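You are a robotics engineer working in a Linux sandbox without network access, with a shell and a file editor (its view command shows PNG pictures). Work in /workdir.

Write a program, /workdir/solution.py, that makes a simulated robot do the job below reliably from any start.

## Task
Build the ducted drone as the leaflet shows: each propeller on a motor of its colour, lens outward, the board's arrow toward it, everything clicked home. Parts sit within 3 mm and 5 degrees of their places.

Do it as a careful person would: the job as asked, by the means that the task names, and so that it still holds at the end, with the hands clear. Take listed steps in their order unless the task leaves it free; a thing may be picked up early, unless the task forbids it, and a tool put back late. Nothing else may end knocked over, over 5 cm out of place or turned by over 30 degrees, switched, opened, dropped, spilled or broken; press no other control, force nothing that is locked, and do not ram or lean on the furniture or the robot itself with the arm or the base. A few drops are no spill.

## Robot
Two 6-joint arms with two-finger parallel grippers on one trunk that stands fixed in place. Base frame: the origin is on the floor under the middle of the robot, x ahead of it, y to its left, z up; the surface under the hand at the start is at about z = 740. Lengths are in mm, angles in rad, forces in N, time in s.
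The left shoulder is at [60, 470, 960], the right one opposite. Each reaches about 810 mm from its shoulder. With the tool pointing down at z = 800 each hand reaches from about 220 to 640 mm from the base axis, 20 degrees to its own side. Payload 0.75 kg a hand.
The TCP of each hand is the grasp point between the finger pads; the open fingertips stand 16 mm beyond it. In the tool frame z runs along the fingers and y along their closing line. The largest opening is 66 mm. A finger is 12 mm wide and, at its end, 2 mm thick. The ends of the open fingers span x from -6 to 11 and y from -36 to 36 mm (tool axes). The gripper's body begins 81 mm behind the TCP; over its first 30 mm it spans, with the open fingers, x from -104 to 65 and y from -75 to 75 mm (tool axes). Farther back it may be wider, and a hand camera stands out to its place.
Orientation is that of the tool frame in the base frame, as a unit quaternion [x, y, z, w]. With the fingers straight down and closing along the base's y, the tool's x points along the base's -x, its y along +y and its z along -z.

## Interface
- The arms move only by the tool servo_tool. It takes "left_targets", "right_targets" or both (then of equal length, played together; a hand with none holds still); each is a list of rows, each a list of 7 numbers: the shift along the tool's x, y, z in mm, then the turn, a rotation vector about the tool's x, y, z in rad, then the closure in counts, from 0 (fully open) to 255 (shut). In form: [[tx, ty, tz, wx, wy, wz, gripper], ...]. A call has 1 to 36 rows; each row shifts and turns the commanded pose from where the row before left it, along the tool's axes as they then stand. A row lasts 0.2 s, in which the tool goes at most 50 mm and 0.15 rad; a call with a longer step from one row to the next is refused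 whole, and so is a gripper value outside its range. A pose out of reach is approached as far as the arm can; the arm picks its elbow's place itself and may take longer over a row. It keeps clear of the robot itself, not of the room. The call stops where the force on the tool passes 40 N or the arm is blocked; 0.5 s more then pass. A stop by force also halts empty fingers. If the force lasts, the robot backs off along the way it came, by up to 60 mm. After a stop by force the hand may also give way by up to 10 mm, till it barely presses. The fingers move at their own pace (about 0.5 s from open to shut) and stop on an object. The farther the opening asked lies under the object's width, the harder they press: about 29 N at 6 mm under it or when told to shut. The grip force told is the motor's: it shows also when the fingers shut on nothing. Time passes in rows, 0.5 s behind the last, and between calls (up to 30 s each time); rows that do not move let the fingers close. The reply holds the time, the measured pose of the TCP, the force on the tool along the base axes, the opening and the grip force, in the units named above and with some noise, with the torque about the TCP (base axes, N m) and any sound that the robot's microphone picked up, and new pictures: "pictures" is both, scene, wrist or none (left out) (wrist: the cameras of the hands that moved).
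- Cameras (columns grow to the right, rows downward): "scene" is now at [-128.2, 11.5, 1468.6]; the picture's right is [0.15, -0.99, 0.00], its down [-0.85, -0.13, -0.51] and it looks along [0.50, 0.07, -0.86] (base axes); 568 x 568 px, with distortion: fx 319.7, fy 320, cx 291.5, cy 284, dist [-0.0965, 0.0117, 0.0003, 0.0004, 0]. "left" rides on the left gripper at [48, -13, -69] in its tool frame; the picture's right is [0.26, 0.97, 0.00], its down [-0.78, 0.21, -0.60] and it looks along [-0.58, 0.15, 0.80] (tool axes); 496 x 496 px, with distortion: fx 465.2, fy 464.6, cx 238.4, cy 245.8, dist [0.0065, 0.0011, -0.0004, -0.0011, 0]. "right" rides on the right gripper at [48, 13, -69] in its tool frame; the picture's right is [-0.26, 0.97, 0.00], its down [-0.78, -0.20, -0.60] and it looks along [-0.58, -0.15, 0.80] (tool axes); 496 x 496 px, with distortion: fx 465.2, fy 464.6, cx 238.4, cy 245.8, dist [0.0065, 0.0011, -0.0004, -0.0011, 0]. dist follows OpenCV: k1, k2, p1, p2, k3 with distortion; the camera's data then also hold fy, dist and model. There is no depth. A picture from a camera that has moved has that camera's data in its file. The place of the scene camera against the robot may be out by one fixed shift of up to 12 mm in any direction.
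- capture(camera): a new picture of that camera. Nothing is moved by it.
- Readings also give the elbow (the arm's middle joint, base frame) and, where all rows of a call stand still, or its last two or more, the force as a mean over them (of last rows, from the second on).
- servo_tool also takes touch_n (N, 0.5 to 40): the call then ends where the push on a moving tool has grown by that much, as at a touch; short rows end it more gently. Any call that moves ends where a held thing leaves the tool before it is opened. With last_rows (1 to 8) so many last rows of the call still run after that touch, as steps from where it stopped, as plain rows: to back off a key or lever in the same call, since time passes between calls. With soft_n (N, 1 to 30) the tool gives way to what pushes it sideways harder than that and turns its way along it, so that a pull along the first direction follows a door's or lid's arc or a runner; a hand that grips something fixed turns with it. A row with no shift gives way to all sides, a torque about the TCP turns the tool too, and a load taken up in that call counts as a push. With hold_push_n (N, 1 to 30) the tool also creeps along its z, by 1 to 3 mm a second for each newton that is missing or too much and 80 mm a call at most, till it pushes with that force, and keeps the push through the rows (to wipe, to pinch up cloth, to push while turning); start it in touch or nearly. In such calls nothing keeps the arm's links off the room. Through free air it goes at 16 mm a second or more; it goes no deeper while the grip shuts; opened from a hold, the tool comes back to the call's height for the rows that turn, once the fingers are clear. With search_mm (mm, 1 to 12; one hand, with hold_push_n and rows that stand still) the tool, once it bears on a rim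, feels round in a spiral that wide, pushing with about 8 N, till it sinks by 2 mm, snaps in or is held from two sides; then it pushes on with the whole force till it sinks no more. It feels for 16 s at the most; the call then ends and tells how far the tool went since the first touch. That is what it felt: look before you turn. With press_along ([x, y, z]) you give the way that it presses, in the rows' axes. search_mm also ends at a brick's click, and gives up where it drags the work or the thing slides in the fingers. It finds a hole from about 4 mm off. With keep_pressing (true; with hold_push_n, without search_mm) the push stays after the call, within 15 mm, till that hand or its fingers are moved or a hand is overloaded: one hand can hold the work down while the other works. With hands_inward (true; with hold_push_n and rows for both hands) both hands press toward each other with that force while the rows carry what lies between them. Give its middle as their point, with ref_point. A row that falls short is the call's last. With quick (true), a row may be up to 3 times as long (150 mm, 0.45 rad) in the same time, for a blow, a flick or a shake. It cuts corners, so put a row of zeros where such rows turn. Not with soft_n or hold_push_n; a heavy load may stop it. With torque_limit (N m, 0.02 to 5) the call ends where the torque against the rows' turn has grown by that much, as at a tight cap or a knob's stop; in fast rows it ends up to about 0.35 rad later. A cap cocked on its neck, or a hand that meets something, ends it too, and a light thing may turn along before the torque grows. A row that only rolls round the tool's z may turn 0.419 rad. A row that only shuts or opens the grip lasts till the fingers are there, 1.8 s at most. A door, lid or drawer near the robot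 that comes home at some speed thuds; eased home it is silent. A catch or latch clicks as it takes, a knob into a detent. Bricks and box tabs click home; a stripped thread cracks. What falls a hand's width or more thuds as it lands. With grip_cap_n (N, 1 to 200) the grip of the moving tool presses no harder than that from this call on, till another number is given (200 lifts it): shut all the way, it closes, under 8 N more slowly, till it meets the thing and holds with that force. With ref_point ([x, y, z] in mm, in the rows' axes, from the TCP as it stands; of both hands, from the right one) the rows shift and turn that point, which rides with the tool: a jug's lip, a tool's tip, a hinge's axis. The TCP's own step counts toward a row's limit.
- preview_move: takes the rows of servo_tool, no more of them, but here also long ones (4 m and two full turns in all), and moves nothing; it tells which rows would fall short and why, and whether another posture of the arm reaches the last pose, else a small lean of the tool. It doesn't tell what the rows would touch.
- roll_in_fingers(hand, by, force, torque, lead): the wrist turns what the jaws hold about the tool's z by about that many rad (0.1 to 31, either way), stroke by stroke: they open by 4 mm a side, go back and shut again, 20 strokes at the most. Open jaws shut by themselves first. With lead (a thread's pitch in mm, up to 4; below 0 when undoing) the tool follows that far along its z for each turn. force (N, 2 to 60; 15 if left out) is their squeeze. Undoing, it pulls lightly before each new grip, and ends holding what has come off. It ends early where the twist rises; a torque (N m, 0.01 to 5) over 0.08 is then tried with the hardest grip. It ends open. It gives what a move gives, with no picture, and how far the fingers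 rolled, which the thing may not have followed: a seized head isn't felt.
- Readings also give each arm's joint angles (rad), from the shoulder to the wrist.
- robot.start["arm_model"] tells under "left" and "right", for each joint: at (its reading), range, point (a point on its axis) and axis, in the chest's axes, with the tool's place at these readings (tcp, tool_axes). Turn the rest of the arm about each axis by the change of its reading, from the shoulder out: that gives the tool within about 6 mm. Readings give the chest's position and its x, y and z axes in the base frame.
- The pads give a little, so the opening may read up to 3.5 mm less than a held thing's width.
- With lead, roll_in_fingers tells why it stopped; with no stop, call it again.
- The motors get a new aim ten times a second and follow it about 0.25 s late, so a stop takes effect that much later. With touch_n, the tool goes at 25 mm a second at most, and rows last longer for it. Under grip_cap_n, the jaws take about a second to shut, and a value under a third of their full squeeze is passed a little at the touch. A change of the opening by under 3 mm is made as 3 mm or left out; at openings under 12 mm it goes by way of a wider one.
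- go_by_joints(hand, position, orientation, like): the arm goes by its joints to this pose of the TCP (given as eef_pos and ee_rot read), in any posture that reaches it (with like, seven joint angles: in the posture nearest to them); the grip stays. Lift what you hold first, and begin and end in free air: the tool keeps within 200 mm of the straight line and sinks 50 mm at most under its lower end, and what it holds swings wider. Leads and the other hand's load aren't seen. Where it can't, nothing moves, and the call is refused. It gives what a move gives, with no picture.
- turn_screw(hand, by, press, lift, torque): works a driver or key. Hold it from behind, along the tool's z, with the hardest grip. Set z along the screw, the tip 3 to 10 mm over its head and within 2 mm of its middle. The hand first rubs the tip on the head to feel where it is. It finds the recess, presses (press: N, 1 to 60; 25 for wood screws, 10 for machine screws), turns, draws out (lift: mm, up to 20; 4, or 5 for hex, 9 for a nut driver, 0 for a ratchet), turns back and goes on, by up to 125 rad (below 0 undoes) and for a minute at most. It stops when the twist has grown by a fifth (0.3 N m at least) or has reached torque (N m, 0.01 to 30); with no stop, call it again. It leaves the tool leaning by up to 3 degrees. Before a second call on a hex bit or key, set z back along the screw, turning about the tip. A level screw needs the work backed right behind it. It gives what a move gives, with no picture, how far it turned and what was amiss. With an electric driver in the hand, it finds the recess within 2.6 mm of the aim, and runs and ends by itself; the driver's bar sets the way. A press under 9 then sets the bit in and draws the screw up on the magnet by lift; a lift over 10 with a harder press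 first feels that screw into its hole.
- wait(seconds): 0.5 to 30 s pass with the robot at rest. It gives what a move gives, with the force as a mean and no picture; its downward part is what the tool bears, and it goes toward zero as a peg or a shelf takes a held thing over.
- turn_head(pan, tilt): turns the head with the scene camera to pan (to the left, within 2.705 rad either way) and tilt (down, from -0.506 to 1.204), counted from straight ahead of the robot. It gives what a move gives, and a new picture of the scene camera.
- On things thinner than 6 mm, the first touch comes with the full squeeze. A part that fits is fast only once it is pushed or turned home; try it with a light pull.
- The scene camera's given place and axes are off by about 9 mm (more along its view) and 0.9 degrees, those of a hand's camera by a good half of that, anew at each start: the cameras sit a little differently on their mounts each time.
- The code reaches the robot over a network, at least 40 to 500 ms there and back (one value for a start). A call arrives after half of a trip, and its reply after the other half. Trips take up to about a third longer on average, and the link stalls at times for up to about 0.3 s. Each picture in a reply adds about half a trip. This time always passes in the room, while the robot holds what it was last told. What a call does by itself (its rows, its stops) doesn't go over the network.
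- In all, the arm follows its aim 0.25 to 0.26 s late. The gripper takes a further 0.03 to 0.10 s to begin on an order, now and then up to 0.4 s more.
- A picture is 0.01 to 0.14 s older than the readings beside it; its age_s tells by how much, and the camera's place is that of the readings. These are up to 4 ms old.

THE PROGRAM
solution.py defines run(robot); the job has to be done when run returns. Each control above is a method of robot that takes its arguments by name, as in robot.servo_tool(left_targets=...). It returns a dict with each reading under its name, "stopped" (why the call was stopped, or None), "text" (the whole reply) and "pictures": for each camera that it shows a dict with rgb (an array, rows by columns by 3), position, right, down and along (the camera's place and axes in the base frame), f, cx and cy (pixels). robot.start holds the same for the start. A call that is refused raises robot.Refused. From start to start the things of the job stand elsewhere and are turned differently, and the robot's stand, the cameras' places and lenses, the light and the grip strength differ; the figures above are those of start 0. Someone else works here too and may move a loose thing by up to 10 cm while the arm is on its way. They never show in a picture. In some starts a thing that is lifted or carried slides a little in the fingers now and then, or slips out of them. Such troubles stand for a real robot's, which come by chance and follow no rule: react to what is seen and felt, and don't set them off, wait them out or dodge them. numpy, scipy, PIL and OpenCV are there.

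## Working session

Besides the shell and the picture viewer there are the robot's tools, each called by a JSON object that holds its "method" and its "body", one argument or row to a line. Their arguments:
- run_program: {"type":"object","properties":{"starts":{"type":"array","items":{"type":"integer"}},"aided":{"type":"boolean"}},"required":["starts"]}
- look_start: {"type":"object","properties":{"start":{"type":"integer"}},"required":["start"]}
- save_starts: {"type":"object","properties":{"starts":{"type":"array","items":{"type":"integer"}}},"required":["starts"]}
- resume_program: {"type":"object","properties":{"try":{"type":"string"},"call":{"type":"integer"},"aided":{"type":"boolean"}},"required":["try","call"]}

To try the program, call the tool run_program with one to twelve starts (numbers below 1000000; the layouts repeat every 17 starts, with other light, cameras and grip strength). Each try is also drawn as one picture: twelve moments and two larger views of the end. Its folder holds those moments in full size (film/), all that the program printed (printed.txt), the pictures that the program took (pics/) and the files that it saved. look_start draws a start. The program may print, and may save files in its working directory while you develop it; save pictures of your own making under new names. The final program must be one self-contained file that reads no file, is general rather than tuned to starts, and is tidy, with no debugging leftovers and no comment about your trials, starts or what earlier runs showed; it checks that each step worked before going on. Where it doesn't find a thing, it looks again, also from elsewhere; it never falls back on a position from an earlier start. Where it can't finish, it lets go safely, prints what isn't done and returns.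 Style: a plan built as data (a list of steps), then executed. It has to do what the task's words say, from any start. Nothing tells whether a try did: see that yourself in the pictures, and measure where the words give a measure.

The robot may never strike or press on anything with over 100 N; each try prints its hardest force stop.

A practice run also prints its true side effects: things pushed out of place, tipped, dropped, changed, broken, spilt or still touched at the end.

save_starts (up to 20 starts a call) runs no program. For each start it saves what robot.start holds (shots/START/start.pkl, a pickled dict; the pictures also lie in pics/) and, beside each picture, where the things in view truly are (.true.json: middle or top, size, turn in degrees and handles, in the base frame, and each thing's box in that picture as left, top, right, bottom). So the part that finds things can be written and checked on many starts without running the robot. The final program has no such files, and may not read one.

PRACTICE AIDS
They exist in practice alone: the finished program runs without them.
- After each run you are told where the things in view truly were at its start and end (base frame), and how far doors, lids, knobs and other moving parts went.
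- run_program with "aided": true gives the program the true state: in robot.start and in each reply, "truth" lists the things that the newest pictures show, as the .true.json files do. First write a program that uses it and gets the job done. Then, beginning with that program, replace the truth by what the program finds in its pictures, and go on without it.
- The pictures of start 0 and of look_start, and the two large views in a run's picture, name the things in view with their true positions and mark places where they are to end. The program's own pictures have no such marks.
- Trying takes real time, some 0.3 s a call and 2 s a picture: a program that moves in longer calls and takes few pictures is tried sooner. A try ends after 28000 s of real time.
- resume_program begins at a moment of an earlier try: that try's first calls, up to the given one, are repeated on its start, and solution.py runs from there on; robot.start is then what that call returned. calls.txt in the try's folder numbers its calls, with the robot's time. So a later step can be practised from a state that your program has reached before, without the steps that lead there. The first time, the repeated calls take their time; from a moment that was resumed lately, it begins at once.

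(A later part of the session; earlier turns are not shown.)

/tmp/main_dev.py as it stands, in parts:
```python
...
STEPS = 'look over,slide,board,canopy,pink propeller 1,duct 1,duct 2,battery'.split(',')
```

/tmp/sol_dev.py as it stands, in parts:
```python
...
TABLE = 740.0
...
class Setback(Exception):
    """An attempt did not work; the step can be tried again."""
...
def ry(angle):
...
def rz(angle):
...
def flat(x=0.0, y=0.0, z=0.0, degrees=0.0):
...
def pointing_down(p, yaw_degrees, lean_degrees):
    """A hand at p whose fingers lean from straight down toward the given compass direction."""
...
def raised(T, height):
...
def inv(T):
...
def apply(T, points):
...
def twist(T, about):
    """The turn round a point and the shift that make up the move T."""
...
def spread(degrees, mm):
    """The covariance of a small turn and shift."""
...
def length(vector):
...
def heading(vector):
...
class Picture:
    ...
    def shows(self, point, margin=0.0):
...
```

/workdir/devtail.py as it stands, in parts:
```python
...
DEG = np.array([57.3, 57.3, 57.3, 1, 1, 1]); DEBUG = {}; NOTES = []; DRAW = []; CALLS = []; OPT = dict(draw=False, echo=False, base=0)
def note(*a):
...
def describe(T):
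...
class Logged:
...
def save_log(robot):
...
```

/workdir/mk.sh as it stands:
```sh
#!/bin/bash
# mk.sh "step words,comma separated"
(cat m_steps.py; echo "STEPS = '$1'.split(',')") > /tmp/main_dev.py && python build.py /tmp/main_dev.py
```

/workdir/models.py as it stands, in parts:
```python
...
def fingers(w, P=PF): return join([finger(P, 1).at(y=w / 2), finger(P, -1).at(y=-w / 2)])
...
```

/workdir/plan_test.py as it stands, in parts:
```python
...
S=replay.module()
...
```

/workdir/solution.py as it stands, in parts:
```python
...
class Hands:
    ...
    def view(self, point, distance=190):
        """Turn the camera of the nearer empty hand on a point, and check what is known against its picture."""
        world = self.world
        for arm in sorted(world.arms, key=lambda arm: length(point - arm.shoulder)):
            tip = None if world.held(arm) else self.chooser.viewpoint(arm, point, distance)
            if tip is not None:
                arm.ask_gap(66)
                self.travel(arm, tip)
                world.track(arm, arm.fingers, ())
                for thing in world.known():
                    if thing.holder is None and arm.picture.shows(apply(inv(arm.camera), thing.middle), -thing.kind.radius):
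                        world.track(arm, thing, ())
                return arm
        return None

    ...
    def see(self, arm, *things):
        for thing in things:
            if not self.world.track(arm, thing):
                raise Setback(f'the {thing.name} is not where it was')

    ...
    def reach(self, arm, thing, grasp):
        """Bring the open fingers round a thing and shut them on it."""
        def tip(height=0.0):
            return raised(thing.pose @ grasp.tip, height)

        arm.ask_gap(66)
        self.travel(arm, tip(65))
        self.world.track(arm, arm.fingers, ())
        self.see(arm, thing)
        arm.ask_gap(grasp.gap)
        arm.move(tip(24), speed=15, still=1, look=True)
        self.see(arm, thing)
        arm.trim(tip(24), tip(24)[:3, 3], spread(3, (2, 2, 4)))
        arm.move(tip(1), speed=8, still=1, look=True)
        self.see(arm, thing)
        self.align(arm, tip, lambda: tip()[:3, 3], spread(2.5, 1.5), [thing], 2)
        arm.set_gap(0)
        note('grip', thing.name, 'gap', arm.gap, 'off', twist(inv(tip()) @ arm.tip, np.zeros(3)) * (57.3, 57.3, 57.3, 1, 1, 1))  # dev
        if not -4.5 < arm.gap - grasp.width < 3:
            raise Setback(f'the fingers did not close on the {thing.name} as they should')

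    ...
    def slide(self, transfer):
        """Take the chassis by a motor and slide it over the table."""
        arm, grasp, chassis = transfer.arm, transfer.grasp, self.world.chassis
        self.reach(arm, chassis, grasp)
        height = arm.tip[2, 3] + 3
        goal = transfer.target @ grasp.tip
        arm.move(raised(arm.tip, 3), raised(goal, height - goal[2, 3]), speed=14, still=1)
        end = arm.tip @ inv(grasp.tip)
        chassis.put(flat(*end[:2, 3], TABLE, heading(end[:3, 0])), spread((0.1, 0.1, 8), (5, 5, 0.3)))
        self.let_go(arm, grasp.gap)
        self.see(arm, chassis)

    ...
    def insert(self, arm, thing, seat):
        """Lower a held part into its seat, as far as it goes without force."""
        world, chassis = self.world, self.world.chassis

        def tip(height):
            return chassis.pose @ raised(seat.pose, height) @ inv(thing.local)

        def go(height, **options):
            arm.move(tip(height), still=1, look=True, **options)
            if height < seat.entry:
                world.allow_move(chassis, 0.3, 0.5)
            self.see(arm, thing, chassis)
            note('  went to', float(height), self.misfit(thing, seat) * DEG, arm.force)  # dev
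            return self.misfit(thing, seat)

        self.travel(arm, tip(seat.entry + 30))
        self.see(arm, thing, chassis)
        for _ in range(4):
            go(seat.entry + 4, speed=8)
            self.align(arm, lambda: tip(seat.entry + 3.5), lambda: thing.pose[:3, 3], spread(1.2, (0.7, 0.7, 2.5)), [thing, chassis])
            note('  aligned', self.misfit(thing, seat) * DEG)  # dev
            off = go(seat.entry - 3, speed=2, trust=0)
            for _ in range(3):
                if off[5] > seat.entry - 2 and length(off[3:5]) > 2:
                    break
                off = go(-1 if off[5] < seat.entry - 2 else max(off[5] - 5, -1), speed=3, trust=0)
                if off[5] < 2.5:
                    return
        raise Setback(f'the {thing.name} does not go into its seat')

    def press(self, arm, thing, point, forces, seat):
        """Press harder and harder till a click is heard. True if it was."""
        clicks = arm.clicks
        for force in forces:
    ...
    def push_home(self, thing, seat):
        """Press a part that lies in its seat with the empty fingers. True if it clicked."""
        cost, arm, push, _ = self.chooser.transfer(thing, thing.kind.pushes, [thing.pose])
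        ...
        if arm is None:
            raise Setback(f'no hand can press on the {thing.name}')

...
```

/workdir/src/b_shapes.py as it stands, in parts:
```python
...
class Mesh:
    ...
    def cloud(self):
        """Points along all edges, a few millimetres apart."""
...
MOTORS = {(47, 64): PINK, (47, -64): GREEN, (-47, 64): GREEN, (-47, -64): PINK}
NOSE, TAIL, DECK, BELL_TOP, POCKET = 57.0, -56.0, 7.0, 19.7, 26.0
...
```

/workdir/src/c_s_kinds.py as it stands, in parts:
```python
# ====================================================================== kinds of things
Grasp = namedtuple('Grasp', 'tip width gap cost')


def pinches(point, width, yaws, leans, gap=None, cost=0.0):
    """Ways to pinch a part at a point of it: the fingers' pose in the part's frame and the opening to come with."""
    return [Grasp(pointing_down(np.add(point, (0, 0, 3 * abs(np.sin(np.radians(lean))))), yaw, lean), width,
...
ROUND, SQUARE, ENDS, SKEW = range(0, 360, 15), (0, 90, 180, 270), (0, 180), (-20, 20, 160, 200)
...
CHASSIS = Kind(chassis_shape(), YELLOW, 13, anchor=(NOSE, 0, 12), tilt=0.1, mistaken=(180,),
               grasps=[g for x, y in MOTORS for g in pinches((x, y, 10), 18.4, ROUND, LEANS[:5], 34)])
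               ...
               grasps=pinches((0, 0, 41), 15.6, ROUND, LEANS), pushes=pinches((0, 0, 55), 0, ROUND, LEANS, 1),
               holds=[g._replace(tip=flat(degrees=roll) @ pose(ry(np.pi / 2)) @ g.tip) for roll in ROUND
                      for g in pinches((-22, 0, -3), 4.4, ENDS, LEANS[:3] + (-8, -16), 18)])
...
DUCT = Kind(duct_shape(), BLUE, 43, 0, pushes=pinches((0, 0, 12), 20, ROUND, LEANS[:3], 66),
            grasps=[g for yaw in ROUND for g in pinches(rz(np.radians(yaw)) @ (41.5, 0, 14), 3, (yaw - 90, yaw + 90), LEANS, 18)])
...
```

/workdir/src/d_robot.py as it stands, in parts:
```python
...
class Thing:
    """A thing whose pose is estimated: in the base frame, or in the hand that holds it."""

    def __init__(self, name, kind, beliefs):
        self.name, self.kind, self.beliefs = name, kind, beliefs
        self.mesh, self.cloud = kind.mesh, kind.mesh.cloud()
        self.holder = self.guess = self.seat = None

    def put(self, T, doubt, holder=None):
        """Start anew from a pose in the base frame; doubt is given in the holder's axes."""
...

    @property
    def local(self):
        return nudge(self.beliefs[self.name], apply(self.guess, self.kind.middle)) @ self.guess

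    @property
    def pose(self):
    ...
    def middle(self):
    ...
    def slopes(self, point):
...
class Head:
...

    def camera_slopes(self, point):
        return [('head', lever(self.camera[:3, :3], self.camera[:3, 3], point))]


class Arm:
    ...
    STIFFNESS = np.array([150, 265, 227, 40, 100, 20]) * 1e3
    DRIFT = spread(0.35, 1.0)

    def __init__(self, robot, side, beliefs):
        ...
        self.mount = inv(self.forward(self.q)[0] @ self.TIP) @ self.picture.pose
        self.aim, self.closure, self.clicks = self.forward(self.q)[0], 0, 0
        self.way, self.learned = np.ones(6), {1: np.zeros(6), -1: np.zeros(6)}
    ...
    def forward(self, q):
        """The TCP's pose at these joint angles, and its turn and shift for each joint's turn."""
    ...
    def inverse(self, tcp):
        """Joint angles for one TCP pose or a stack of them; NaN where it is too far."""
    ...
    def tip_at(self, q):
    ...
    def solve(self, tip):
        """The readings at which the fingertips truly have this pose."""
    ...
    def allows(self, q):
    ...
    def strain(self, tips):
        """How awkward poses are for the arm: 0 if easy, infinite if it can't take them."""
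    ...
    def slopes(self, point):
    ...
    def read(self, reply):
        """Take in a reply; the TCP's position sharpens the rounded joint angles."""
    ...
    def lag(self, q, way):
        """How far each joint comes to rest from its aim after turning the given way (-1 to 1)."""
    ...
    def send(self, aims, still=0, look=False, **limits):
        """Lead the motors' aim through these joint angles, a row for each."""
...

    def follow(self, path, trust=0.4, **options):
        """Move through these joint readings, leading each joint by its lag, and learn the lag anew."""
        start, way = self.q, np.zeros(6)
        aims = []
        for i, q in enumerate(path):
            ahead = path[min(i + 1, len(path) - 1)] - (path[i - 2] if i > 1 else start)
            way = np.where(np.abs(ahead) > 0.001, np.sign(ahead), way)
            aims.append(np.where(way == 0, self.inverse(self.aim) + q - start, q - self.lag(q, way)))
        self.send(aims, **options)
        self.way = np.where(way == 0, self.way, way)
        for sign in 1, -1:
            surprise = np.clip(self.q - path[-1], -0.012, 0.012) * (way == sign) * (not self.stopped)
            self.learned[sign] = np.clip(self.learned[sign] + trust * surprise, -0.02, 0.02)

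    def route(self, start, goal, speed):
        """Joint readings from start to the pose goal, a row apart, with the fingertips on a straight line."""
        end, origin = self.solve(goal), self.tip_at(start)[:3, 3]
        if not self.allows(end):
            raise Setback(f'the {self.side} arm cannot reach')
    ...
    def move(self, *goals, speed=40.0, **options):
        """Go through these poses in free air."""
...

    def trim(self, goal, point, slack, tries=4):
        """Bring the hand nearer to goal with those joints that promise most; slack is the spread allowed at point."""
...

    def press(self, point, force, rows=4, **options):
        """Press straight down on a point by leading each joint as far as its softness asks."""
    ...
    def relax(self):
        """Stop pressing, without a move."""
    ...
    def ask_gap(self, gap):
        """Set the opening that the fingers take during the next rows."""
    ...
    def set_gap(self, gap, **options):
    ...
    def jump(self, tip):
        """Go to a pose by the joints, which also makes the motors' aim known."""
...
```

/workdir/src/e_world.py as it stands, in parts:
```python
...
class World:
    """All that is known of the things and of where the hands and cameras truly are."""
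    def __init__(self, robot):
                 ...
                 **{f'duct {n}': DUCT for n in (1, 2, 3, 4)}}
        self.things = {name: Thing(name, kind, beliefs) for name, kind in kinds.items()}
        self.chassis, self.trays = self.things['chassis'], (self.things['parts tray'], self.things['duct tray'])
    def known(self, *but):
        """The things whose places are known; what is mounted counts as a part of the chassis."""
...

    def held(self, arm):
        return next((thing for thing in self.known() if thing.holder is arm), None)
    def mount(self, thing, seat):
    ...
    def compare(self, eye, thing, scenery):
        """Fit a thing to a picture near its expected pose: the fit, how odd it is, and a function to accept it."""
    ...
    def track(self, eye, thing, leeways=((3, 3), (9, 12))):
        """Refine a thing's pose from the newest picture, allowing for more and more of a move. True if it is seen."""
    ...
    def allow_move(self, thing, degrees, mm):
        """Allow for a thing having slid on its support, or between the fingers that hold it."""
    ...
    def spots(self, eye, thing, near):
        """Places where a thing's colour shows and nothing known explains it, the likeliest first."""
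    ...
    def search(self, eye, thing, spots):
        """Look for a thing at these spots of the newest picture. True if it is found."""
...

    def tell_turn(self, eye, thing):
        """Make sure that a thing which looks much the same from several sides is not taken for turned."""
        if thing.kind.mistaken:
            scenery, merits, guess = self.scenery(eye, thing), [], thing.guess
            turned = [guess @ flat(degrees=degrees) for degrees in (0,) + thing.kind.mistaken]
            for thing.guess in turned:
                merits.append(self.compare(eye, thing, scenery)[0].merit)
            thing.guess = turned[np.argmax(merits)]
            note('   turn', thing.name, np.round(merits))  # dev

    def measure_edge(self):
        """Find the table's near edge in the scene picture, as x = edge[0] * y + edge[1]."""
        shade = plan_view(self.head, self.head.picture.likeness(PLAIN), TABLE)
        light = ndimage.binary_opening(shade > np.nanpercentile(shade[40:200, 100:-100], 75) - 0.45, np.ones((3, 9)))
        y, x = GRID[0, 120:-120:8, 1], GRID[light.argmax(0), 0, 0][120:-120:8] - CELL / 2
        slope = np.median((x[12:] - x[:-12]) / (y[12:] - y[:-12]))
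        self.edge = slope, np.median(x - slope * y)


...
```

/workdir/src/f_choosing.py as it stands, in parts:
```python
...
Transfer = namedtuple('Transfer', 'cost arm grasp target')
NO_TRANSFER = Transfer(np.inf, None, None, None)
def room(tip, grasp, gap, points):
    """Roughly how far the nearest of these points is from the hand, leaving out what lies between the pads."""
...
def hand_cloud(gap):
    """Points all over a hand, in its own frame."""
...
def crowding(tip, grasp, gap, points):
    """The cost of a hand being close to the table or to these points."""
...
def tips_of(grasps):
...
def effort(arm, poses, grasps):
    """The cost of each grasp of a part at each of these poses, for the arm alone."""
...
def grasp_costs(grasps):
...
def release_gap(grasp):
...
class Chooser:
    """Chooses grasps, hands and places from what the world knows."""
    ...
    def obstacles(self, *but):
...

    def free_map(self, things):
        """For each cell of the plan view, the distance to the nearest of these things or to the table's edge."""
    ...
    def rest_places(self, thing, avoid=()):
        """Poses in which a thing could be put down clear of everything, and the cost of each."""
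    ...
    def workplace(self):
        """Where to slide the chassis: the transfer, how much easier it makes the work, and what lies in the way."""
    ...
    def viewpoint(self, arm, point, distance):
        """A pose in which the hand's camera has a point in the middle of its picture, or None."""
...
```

View /workdir/v/m.png

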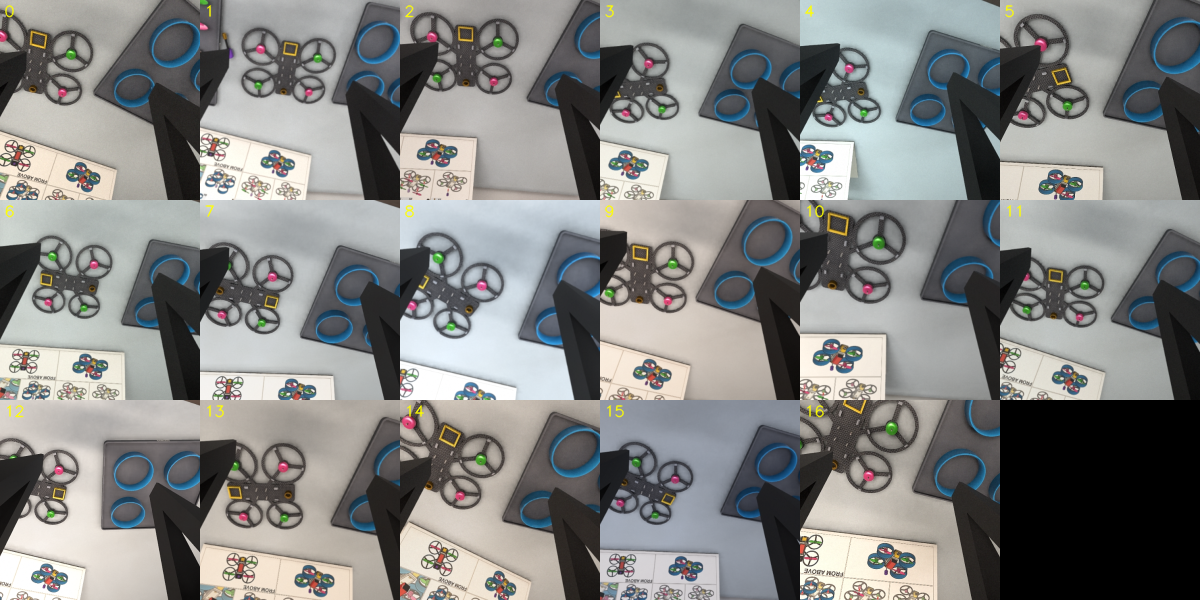

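```bash
cd /workdir && cat > ed.py <<'EOF'
def sub(p,a,b):
    p='/workdir/src/'+p; s=open(p).read(); assert s.count(a)==1,(p,a,s.count(a)); open(p,'w').write(s.replace(a,b))
def cut(p,a,b,new):
    p='/workdir/src/'+p; s=open(p).read(); i=s.index(a); j=s.index(b,i+1) if b else len(s); open(p,'w').write(s[:i]+new+s[j:])
EOF
cat > src/g_skills.py <<'EOF'
# ====================================================================== skills
Seat = namedtuple('Seat', 'pose entry turns clicks')


class Hands:
    """What the two hands can do: look, take, hand over, put down and press in."""

    def __init__(self, robot):
        self.world = World(robot)
        self.chooser = Chooser(self.world)

    def other(self, arm):
        return self.world.left if arm is self.world.right else self.world.right

    # ---- getting about
    @staticmethod
    def home(arm):
        return pointing_down((290, np.copysign(500, arm.shoulder[1]), 990), 0, 0)

    @staticmethod
    def above(arm, tip, height):
        """The pose straight over this one, as near to a height as the arm can take it; none if it is that high."""
        for rise in np.arange(height - tip[2, 3], 5, -10):
            if arm.allows(arm.solve(raised(tip, rise))):
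                return [raised(tip, rise)]
        return []

    def park(self, arm):
        if length((arm.tip - self.home(arm))[:3, 3]) > 60:
            arm.move(*self.above(arm, arm.tip, TABLE + 130), self.home(arm))

    def travel(self, arm, goal, alone=True):
        """Go to a pose over everything on the way, and take a picture there. A load is carried low and slowly."""
        if alone:
            self.park(self.other(arm))
        start, load, way = arm.tip, self.world.held(arm), []
        if (np.abs(twist(goal @ inv(start), start[:3, 3])) > (0.2, 0.2, 0.2, 20, 20, 500)).any():
            height = self.chooser.clear_height(load, start, goal) if load else TABLE + 115
            way = self.above(arm, start, height) + self.above(arm, goal, height)
        arm.move(*way, goal, speed=28 if load else 40, still=1, look=True)

    # ---- looking
    def overview(self, pan=0.0):
        for arm in self.world.arms:
            self.park(arm)
        self.world.head.look(pan, 0.95)

    def view(self, point, distance=190):
        """Turn the camera of the nearer empty hand on a point, and check what is known against its picture."""
        world = self.world
        for arm in sorted(world.arms, key=lambda arm: length(point - arm.shoulder)):
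            tip = None if world.held(arm) else self.chooser.viewpoint(arm, point, distance)
            if tip is not None:
                arm.ask_gap(66)
                self.travel(arm, tip)
                world.track(arm, arm.fingers, ())
                for thing in world.known():
                    if thing.holder is None and arm.sees(thing.middle, -thing.kind.radius):
                        world.track(arm, thing, ())
                return arm
        return None

    def found_by(self, eye, thing, near):
        return eye is not None and self.world.search(eye, thing, self.world.spots(eye, thing, near)[:3])

    def found_from_overview(self, thing):
        """Find a big thing in the scene picture, or a small one by a hand's camera where its colour shows there."""
        world = self.world
        if thing.kind.radius > 40 < thing.kind.blob or thing is world.chassis:
            if self.found_by(world.head, thing, thing.last):
                return True
        for spot in world.spots(world.head, thing, thing.last):
            if any(arm.sees(spot, 90) and self.found_by(arm, thing, spot) for arm in world.arms):
                return True
            if self.found_by(self.view(spot), thing, spot):
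                return True
        return False

    def locate(self, thing):
        """Find a thing whose place is not known: in the newest pictures, from the head, then all over the table."""
        if thing.guess is not None or any(arm.picture.fresh and self.found_by(arm, thing, thing.last) for arm in self.world.arms):
            return
        for pan in 0.0, np.copysign(0.5, thing.last[1]):
            self.overview(pan)
            if self.found_from_overview(thing):
                return
        points = [np.array([x, y, TABLE]) for x in (300, 460, 620) for y in range(-480, 481, 160)]
        for point in [thing.last] + sorted(points, key=lambda point: length(point - thing.last))[:10]:
            if self.found_by(self.view(point, 230), thing, point):
                return
        raise Setback(f'the {thing.name} is nowhere to be seen')

    def see(self, arm, *things):
        """Refine the poses of things from the arm's newest picture; a loose one that does not show is lost."""
        for thing in things:
            if not self.world.track(arm, thing):
                if thing.holder is None:
                    thing.lose()
                raise Setback(f'the {thing.name} is not where it was')

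    def align(self, arm, goal, point, slack, things, rounds=3):
        """Correct and look till the hand is at goal(), which follows what is seen."""
        for _ in range(rounds):
            if np.abs(twist(goal() @ inv(arm.tip), point()) / np.diag(slack) ** 0.5).max() < 1:
                return
            arm.trim(goal, point(), slack)
            arm.look()
            self.see(arm, *things)
            note('  align', twist(goal() @ inv(arm.tip), point()) * DEG)  # dev

    # ---- taking and putting down
    def grip(self, arm, thing, grasp):
        """Bring the open fingers round a thing, from above or, if the other hand holds it, head on, and shut them."""
        def tip(distance=0.0):
            goal = thing.pose @ grasp.tip
            return goal @ flat(z=-distance) if thing.holder else raised(goal, distance)

        def check():
            self.see(arm, thing)
            if thing.kind is not CHASSIS and self.world.tell_turn(arm, thing):
                raise Setback(f'the {thing.name} lies another way round')

        arm.ask_gap(66)
        self.travel(arm, tip(65), alone=thing.holder is None)
        self.world.track(arm, arm.fingers, ())
        check()
        arm.move(tip(28), speed=15, still=1, look=True)
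        check()
        arm.ask_gap(grasp.gap)
        arm.trim(lambda: tip(28), tip(28)[:3, 3], spread(3, (2, 2, 5)))
        arm.move(tip(2), speed=7, still=1, look=True)
        self.see(arm, thing)
        self.align(arm, tip, lambda: tip()[:3, 3], spread(2.5, 1.5), [thing], 2)
        arm.set_gap(0)
        note('grip', thing.name, 'gap', arm.gap, 'off', twist(inv(tip()) @ arm.tip, np.zeros(3)) * DEG)  # dev
        if not grasp.fits(arm.gap):
            raise Setback(f'the fingers did not close on the {thing.name} as they should')

    @staticmethod
    def own(arm, thing, grasp):
        """From now on the thing goes with this hand, whose fingers have centred it."""
        aside = (inv(arm.tip) @ thing.pose @ grasp.tip)[1, 3]
        thing.put(arm.tip @ flat(y=-aside) @ inv(arm.tip) @ thing.pose, spread((2, 2, 3), (1, 0.5, 1)), arm)
        arm.grasp = grasp

    def pick(self, arm, thing, grasp):
        self.grip(arm, thing, grasp)
        self.own(arm, thing, grasp)
        arm.move(raised(arm.tip, 14), speed=5)
        arm.move(raised(arm.tip, 30), speed=15, still=1, look=True)
        self.see(arm, thing)

    def let_go(self, arm, gap=None):
        """Stop pressing, open the fingers a little and rise."""
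        thing = self.world.held(arm)
        arm.relax()
        if thing:
            thing.put(thing.pose, spread(2, 2))
        gap, arm.grasp = gap or release_gap(arm.grasp), None
        arm.set_gap(gap)
        arm.move(*self.above(arm, arm.tip, arm.tip[2, 3] + 30) or [arm.tip], speed=10, still=1, look=True)

    def put_down(self, arm, thing, target):
        self.travel(arm, raised(target, 25) @ inv(thing.local))
        self.world.track(arm, thing)
        arm.move(raised(target, -2) @ inv(thing.local), speed=5, trust=0, still=1)
        self.let_go(arm)
        self.see(arm, thing)

    def carry(self, thing, transfer):
        if transfer.arm is None:
            raise Setback(f'no hand can move the {thing.name}')
        self.pick(transfer.arm, thing, transfer.grasp)
        self.put_down(transfer.arm, thing, transfer.target)

    def hand_over(self, thing):
        """Pass a thing to the other hand, which takes it by one of its proper grasps."""
        giver, taker = thing.holder, self.other(thing.holder)
        cost, _, grasp, meeting = self.chooser.meeting(thing, giver, taker)
        if grasp is None:
            raise Setback(f'the hands cannot pass the {thing.name} on')
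        note('meeting', cost, describe(meeting))  # dev
        self.travel(giver, meeting @ inv(thing.local))
        self.see(giver, thing)
        self.grip(taker, thing, grasp)
        gap, giver.grasp = release_gap(giver.grasp) + 6, None
        self.own(taker, thing, grasp)
        giver.set_gap(gap)
        giver.move(giver.tip @ flat(z=-50), speed=10)
        self.park(giver)
        taker.look()
        self.see(taker, thing)

    def slide(self, transfer):
        """Take the chassis by a motor and slide it over the table."""
        arm, grasp, chassis = transfer.arm, transfer.grasp, self.world.chassis
        self.grip(arm, chassis, grasp)
        start, goal = raised(arm.tip, 3), transfer.target @ grasp.tip
        try:
            arm.move(start, raised(goal, start[2, 3] - goal[2, 3]), speed=14, still=1)
        finally:
            end = arm.tip @ inv(grasp.tip)
            chassis.put(flat(*end[:2, 3], TABLE, heading(end[:3, 0])), spread((0.1, 0.1, 8), (5, 5, 0.3)))
        self.let_go(arm, grasp.gap)
        self.see(arm, chassis)

    # ---- fitting
    def misfit(self, thing, seat):
        """How a part is turned and shifted from a seat of the chassis, in the seat's axes."""
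        return twist(inv(self.world.chassis.pose @ seat.pose) @ thing.pose, np.zeros(3))

    def insert(self, arm, thing, seat):
        """Lower a held part into its seat, as far as it goes under a light push."""
        world, chassis = self.world, self.world.chassis

        def tip(height):
            return chassis.pose @ raised(seat.pose, height) @ inv(thing.local)

        def poised():
            height = np.clip(self.misfit(thing, seat)[5] - seat.entry, 1.5, 8)
            return arm.tip_at(arm.swung(arm.solve(tip(seat.entry)), height))

        def look(height):
            if height < seat.entry:
                world.allow_move(chassis, 0.3, 0.5)
            self.see(arm, thing, chassis)
            note('  went to', float(height), self.misfit(thing, seat) * DEG, arm.force)  # dev
            return self.misfit(thing, seat)

        self.travel(arm, tip(seat.entry + 28))
        look(seat.entry + 28)
        for _ in range(5):
            arm.move(poised(), speed=7, still=1, look=True)
            look(seat.entry + 8)
            self.align(arm, poised, lambda: thing.pose[:3, 3], spread(1.2, (0.65, 0.65, 1.2)), [thing, chassis])
            drop = self.misfit(thing, seat)[5] - seat.entry + 3
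            arm.follow([arm.swung(arm.q, -drop * share) for share in (0.3, 0.6, 0.8, 1)], trust=0, still=1, look=True)
            off = look(seat.entry - 3)
            for _ in range(3):
                if off[5] > seat.entry - 2 and length(off[3:5]) > 2.2:
                    break
                arm.move(tip(-1 if off[5] < seat.entry - 2 else off[5] - 5), speed=3, trust=0, still=1, look=True)
                before, off = off, look(0)
                if off[5] < 2.5 or (off[5] < seat.entry - 1.5 and length(off[3:5]) < 1 and before[5] - off[5] < 1):
                    return
            arm.move(raised(arm.tip, seat.entry + 9 - off[5]), speed=5)
        raise Setback(f'the {thing.name} does not go into its seat')

    def press(self, arm, point, forces):
        """Press harder and harder till a click is heard."""
        clicks = arm.clicks
        for force in forces:
            if arm.clicks == clicks and length(arm.force) < 33 and not arm.stopped:
                arm.press(point, force, still=1)
                note('  pressed', force, arm.tip[:3, 3], arm.force, arm.gap)  # dev

    def push_home(self, thing):
        """Press a part that lies in its seat with the empty fingers."""
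        _, arm, push, _ = self.chooser.transfer(thing, thing.kind.pushes, [thing.pose])
        if arm is None:
            raise Setback(f'no hand can press on the {thing.name}')

        def tip(height):
            return raised(thing.pose @ push.tip, height)

        arm.ask_gap(66)
        self.travel(arm, tip(45))
        self.see(arm, self.world.chassis, thing)
        arm.ask_gap(push.gap)
        arm.move(tip(16), speed=8, still=1)
        arm.trim(lambda: tip(16), tip(16)[:3, 3], spread(2.5, (1.3, 1.3, 5)))
        arm.move(tip(-2), speed=4, trust=0, still=1)
        self.press(arm, arm.tip[:3, 3], (11, 17, 23, 29))
        self.let_go(arm, np.clip(push.gap, 20, 58))
        self.world.allow_move(thing, 0.5, 1)
        self.world.allow_move(self.world.chassis, 0.5, 1)


EOF
cat > src/h_job.py <<'EOF'
# ====================================================================== the job
class Builder(Hands):
    """The steps of the job. Each can be begun again after a setback."""

    def survey(self):
        world = self.world
        for arm in world.arms:
            world.track(arm, arm.fingers, ())
            arm.jump(self.home(arm))
        self.overview()
        world.measure_edge()
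        for thing in sorted(world.things.values(), key=lambda thing: -thing.kind.radius * (thing.kind.blob > 40 or thing is world.chassis)):
            if thing.guess is None:
                tray = world.trays[thing.kind is DUCT]
                if thing is not world.chassis and tray.guess is not None and thing not in world.trays:
                    thing.last = tray.middle
                self.found_from_overview(thing)
        self.locate(world.chassis)

    def place_chassis(self):
        self.locate(self.world.chassis)
        transfer, gain, blockers, swept = self.chooser.workplace()
        if gain > 15:
            for thing in blockers:
                self.carry(thing, self.chooser.transfer(thing, thing.kind.holds, *self.chooser.rest_places(thing, swept)))
            self.slide(transfer)

    def seats(self, seat):
        return self.world.chassis.pose @ np.array([seat.pose @ flat(degrees=turn) for turn in seat.turns])

    def fetch(self, thing, seat):
        """Get a part into a hand that can take it to its seat, by way of the table or the other hand if need be."""
        chooser, seats = self.chooser, self.seats(seat)
        direct = chooser.transfer(thing, thing.kind.grasps, seats)
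        note('transfer', thing.name, direct.cost, direct.arm and direct.arm.side)  # dev
        if thing.pose[2, 2] < 0.7:
            _, arm, grasp, _ = first = chooser.transfer(thing, thing.kind.holds, [raised(thing.pose, 60)])
            note('  first', first.cost, arm and arm.side)  # dev
            if arm is None:
                raise Setback(f'no hand can take the {thing.name}')
            self.pick(arm, thing, grasp)
            return
        if direct.cost > 50:
            detour = chooser.detour(thing, seats)
            note('  detour', detour.cost, detour.arm and describe(detour.target))  # dev
            if detour.cost < direct.cost:
                self.carry(thing, detour)
                direct = chooser.transfer(thing, thing.kind.grasps, seats)
        if direct.arm is None:
            raise Setback(f'no hand can take the {thing.name} to its seat')
        self.pick(direct.arm, thing, direct.grasp)

    def nearest(self, thing, seat):
        """The seat, turned the way that the part lies."""
        now = heading((inv(self.world.chassis.pose) @ thing.pose)[:3, 0])
        turn = now if len(seat.turns) > 2 else min(seat.turns, key=lambda turn: abs((turn - now + 180) % 360 - 180))
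        return seat._replace(pose=seat.pose @ flat(degrees=turn))

    def lies_in(self, thing, seat, height):
        off = self.misfit(thing, self.nearest(thing, seat))
        return thing.holder is None and length(off[3:5]) < 2.5 and off[5] < height and length(off[:3]) < np.radians(1.5 + 2 * height)

    def fit(self, name, seat):
        world = self.world
        thing, chassis = world.things[name], world.chassis
        self.locate(chassis)
        self.locate(thing)
        if not self.lies_in(thing, seat, 6):
            if thing.holder is None:
                self.fetch(thing, seat)
            if thing.holder.grasp not in thing.kind.grasps:
                self.hand_over(thing)
            arm = thing.holder
            _, _, _, target = self.chooser.placing(thing, self.seats(seat))
            if target is None:
                raise Setback(f'the hand cannot take the {name} to its seat as it holds it')
            thing.clicks = world.clicks
            self.insert(arm, thing, seat._replace(pose=inv(chassis.pose) @ target))
            if world.clicks == thing.clicks:
                self.press(arm, thing.middle, (11, 17, 23) if seat.clicks and thing.kind is not DUCT else (7,))
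            self.let_go(arm)
        if seat.clicks and world.clicks == thing.clicks:
            self.push_home(thing)
        self.check(thing, seat)
        if seat.clicks and world.clicks == thing.clicks:
            raise Setback(f'the {name} did not click')
        world.mount(thing, self.nearest(thing, seat).pose)

    def check(self, thing, seat):
        """See that a part is in its seat, in the picture taken on letting go or else in a better one."""
        world = self.world
        for arm in world.arms:
            if arm.sees(thing.middle, 40) and world.track(arm, world.chassis) and world.track(arm, thing) and self.lies_in(thing, seat, 2):
                note('  checked', self.misfit(thing, self.nearest(thing, seat)) * DEG)  # dev
                return
        arm = self.view(thing.middle, 150)
        self.see(arm, world.chassis, thing)
        note('  checked again', self.misfit(thing, self.nearest(thing, seat)) * DEG)  # dev
        if not self.lies_in(thing, seat, 2):
            raise Setback(f'the {thing.name} is not in its seat')

    def recover(self):
        """After a setback: find out what the hands still hold, and lift them clear."""
        for arm in self.world.arms:
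            arm.look()
            thing = self.world.held(arm)
            if thing and not arm.grasp.fits(arm.gap):
                thing.lose()
                thing = arm.grasp = None
            if thing is None and arm.closure == 255:
                arm.relax()
                arm.set_gap(min(arm.gap + 12, 66))
            arm.move(*self.above(arm, arm.tip, TABLE + 70) or [arm.tip], speed=8, still=1, look=True)


PLAN = [('look over the table', Builder.survey, ()),
        ('slide the chassis within easy reach', Builder.place_chassis, ()),
        ('fit the flight board', Builder.fit, ('flight board', Seat(flat(z=DECK), 11, (0,), False))),
        ('fit the nose camera', Builder.fit, ('nose camera', Seat(flat(NOSE, z=DECK), 5.2, (0,), True))),
        ('fit the canopy', Builder.fit, ('canopy', Seat(flat(z=DECK), 11, ENDS, True))),
        ('fit the antenna', Builder.fit, ('antenna', Seat(flat(TAIL, z=DECK), 9, ROUND, True)))]
PLAN += [(f'fit {name}', Builder.fit, (name, Seat(flat(*motor, BELL_TOP), 7, ROUND, True)))
         for name, motor in zip(('pink propeller 1', 'green propeller 1', 'green propeller 2', 'pink propeller 2'), MOTORS)]
PLAN += [(f'fit duct {n}', Builder.fit, (f'duct {n}', Seat(flat(*motor, DECK), 20, ROUND, True))) for n, motor in enumerate(MOTORS, 1)]
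PLAN += [('fit the battery', Builder.fit, ('battery', Seat(flat(z=POCKET), 7.2, ENDS, True)))]


EOF
python - <<'EOF'
from ed import *
cut('c_s_kinds.py',"Grasp = namedtuple","def pinches",'''class Grasp:
    """The fingers' pose in a part's frame, the width they shut on, the opening to come with, and how poor a choice it is."""

    def __init__(self, tip, width, gap, cost):
        self.tip, self.width, self.gap, self.cost = tip, width, gap, cost

    def moved(self, T):
        return Grasp(T @ self.tip, self.width, self.gap, self.cost)

    def fits(self, gap):
        """Whether the opening read is that of fingers shut on the part."""
        return max(self.width - 4, 0.4) < gap < self.width + 2.5


''')
sub('c_s_kinds.py','"""Ways to pinch a part at a point of it: the fingers\' pose in the part\'s frame and the opening to come with."""','"""Ways to pinch a part from above at a point of it."""')
sub('c_s_kinds.py',"g._replace(tip=flat(degrees=roll) @ pose(ry(np.pi / 2)) @ g.tip)","g.moved(flat(degrees=roll) @ pose(ry(np.pi / 2)))")
sub('d_robot.py','''    def __init__(self, name, kind, beliefs):
        self.name, self.kind, self.beliefs = name, kind, beliefs
        self.mesh, self.cloud = kind.mesh, kind.mesh.cloud()
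        self.holder = self.guess = self.seat = None
''','''    def __init__(self, name, kind, beliefs, side=0):
        self.name, self.kind, self.beliefs = name, kind, beliefs
        self.mesh, self.cloud = kind.mesh, kind.mesh.cloud()
        self.holder = self.guess = self.seat = self.clicks = None
        self.last = np.array([450, 280 * side, TABLE])

    def lose(self):
        """Forget the pose, but keep where to begin looking."""
        self.last = np.r_[self.middle[:2], TABLE]
        self.holder = self.guess = None
''')
sub('d_robot.py',"self.aim, self.closure, self.clicks = self.forward(self.q)[0], 0, 0","self.aim, self.closure, self.clicks, self.grasp = self.forward(self.q)[0], 0, 0, None")
sub('d_robot.py','''    def camera_slopes(self, point):
        camera = self.camera
''','''    def sees(self, point, margin):
        return self.picture.fresh and self.picture.shows(apply(inv(self.camera), point), margin)

    def swung(self, q, rise):
        """The readings at which the shoulder alone has raised the hand by so much."""
        return q + np.eye(6)[1] * rise / self.forward(q)[1][5, 1]

    def camera_slopes(self, point):
        camera = self.camera
''')
cut('d_robot.py','    def follow(self','    def route(self','''    def follow(self, path, trust=0.4, **options):
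        """Move through these joint readings, leading each joint by its lag, and learn the lag anew.

        A joint that is to stay has its aim drawn back a little, so that it does not slip on.
        """
        start, way = self.q, np.zeros(6)
        idle, aims = self.inverse(self.aim) - self.way * self.SLACK, []
        for i, q in enumerate(path):
            ahead = path[min(i + 1, len(path) - 1)] - (path[i - 2] if i > 1 else start)
            way = np.where(np.abs(ahead) > 0.001, np.sign(ahead), way)
            aims.append(np.where(way == 0, idle + q - start, q - self.lag(q, way)))
        self.send(aims, **options)
        self.way = way
        for sign in 1, -1:
            surprise = np.clip(self.q - path[-1], -0.012, 0.012) * (way == sign) * (not self.stopped)
            self.learned[sign] = np.clip(self.learned[sign] + trust * surprise, -0.015, 0.015)

''')
sub('d_robot.py',"    DRIFT = spread(0.35, 1.0)\n","    SLACK, SCATTER = np.array([1, 7, 4, 1, 3, 1]) / 1000, np.array([1.6, 4, 5, 2.5, 4.5, 3]) / 1000\n    DRIFT = spread(0.35, 1.0)\n")
cut('d_robot.py','    def trim(self','    def press(self','''    def trim(self, goal, point, slack, tries=5):
        """Bring the hand nearer to goal() with those joints that promise most; slack is the spread allowed at point."""
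        weights = np.diag(slack) ** -0.5
        for _ in range(tries):
            error = weights * twist(goal() @ inv(self.tip), point)
            if np.abs(error).max() < 1:
                return
            jacobian, options = weights[:, None] * self.slopes(point)[0][1], []
            for used in list(itertools.product((0, 1), repeat=6))[1:]:
                J = jacobian * used
                step = np.linalg.solve(J.T @ J + 300 * np.eye(6), J.T @ error)
                left_over = ((error - J @ step) ** 2).sum() + ((J * self.SCATTER) ** 2).sum() / 3
                options.append((left_over + 99 * (np.abs(step).max() < 0.002), step))
            step = min(options, key=lambda option: option[0])[1]
            q0, w0 = self.q, self.way  # dev
            self.follow([self.q + step * 0.6, self.q + step], trust=0.5, still=1)
            note('   trim', error / weights * DEG, 'way', w0.astype(int), 'ask', np.round(1000 * step, 1), 'got', np.round(1000 * (self.q - q0), 1))  # dev

''')
sub('e_world.py',"self.things = {name: Thing(name, kind, beliefs) for name, kind in kinds.items()}","self.things = {name: Thing(name, kind, beliefs, 0 if kind is CHASSIS else 1 if 'duct' in name else -1) for name, kind in kinds.items()}")
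sub('e_world.py','''    def held(self, arm):''','''    @property
    def clicks(self):
        return self.left.clicks + self.right.clicks

    def held(self, arm):''')
cut('e_world.py','    def tell_turn','    def measure_edge','''    def tell_turn(self, eye, thing):
        """Turn a thing that looks much the same from several sides if it fits the picture better so. True if it does."""
        if not thing.kind.mistaken:
            return False
        scenery, merits, guess = self.scenery(eye, thing), [], thing.guess
        turned = [guess @ flat(degrees=degrees) for degrees in (0,) + thing.kind.mistaken]
        before = self.beliefs.P.copy()
        self.allow_move(thing, 1, 0.5)
        for thing.guess in turned:
            merits.append(self.compare(eye, thing, scenery)[0].merit)
        best = np.argmax(merits - 2 * np.sign(np.arange(len(merits))))
        thing.guess = turned[best]
        if not best:
            self.beliefs.P = before
        note('   turn', thing.name, np.round(merits))  # dev
        return best > 0

''')
sub('f_choosing.py','''    def free_map(self, things):''','''    def placing(self, thing, targets, extra=0.0):
        """The best of these poses for the hand that holds a thing to take it to."""
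        arm, points = thing.holder, self.obstacles(thing)
        grasp = Grasp(inv(thing.local), arm.grasp.width, release_gap(arm.grasp), 0)
        costs, best = effort(arm, targets, [grasp])[:, 0] + extra, NO_TRANSFER
        for i in np.argsort(costs)[:60]:
            if costs[i] < best.cost:
                cost = costs[i] + crowding(targets[i] @ grasp.tip, grasp, grasp.gap, points)
                best = min(best, Transfer(cost, arm, grasp, targets[i]), key=lambda transfer: transfer.cost)
        return best

    def meeting(self, thing, giver, taker):
        """Where in the air one hand should hold out a thing, and by which grasp the other takes it."""
        held, grasps = inv(thing.local), [grasp for grasp in thing.kind.grasps if grasp.tip[2, 2] < -0.98]
        hand = apply(held, hand_cloud(giver.gap))
        clash = np.array([room(grasp.tip, grasp, grasp.gap, hand) for grasp in grasps])
        clash = np.where(clash < 1.5, np.inf, np.clip(12 - clash, 0, None) * 2) + grasp_costs(grasps)
        poses = np.array([pose(rz(np.radians(toward)) @ ry(np.radians(tilt)) @ rz(np.radians(roll)), (x, y, TABLE + 130))
                          for x, y in itertools.product((260, 330), (-70, 0, 70)) for toward in range(0, 360, 20)
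                          for tilt in (30, 45, 60, 75, 90) for roll in ROUND])
        giving = giver.strain(poses @ held) + giver.strain(poses @ held @ flat(z=-50)) + 100 * np.clip((poses @ held)[:, 2, 2], 0, None)
        poses, giving = poses[np.argsort(giving)[:3000]], np.sort(giving)[:3000]
        tips = poses[:, None] @ tips_of(grasps)
        costs = giving[:, None] + taker.strain(tips) + taker.strain(tips @ flat(z=-65)) + clash
        costs += 8 * (np.abs(tips[..., 2, 2] + 0.75) + np.abs((poses @ held)[:, 2, 2:3] + 0.75))
        p, g = np.unravel_index(np.argmin(costs), costs.shape)
        return Transfer(costs[p, g], taker, grasps[g], poses[p]) if np.isfinite(costs[p, g]) else NO_TRANSFER

    def clear_height(self, load, start, goal):
        """How high the fingertips must be for a load to pass over everything between two poses."""
        points, a, b = self.obstacles(load), start[:2, 3], goal[:2, 3]
        along = np.clip((points[:, :2] - a) @ (b - a) / (length(b - a) ** 2 + 1e-6), 0, 1)
        near = np.linalg.norm(points[:, :2] - a - along[:, None] * (b - a), axis=1) < 2 * load.kind.radius + 30
        hang = max(tip[2, 3] - apply(tip @ load.local, load.cloud)[:, 2].min() for tip in (start, goal))
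        return points[near, 2].max(initial=TABLE + 33) + 22 + max(hang, 0)

    def free_map(self, things):''')
EOF
cat > m_steps.py <<'EOF'
def run(robot):
    r = Logged(robot)
    try:
        b = OPT['b'] = Builder(r)
        for title, action, arguments in PLAN:
            if not any(k in title for k in STEPS): continue
            note('STEP', title, 'time %.0f' % (CALLS[-1][2]['time'] if CALLS else 0))
            for attempt in range(3):
                try: action(b, *arguments); break
                except Setback as e:
                    note('SETBACK', e); print(len(CALLS), title, 'SETBACK', e); b.recover()
            else: break
        if 'leaflet' in STEPS:
            for y in -50, 0, 50, 100:
                b.world.left.ask_gap(66); b.travel(b.world.left, pointing_down((520, y + 60, 950), -20, 10))
    except Exception: traceback.print_exc()
    save_log(robot)
EOF
./mk.sh "look over,slide,canopy,antenna,battery,leaflet" && cat > t4.py <<'EOF'
from plan_test import *
for s in (0,3,9):
    w=world(s); c=S.Chooser(w); t=w.things['antenna']; t0=time.time()
    tr=c.transfer(t,t.kind.holds,[S.raised(t.pose,60)]); print(tr.cost,time.time()-t0)
    if tr.arm is None: continue
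    t.put(tr.arm.tip@S.inv(tr.grasp.tip),S.spread(1,1),tr.arm); tr.arm.gap=4; t0=time.time()
    m=c.meeting(t,w.right,w.left); print(s,'head side',t.local[0,2],m.cost,S.describe(m.target),w.right.solve(m.target@S.inv(t.local)),w.left.solve(m.target@m.grasp.tip),time.time()-t0)
EOF
python t4.py
```

```text
46.41959487587811 0.05533623695373535
0 head side 0.9612616959383189 3.6637700942883598 (260.0 70.0 870.0) yaw 59.2 tilt 45.0 [ 1.34  0.52  1.89 -2.3   0.56 -0.18] [-0.74  0.64  1.32 -0.68  1.6   0.09] 0.5534358024597168
inf 0.030068635940551758
2.4194078357468247 0.004741191864013672
9 head side 0.9999999999999996 3.5536758223175573 (330.0 -70.0 870.0) yaw 72.2 tilt 45.0 [0.75 0.31 2.17 1.9  0.67 0.12] [-1.27  0.46  1.64  0.89  0.52 -0.46] 0.5131852626800537
```

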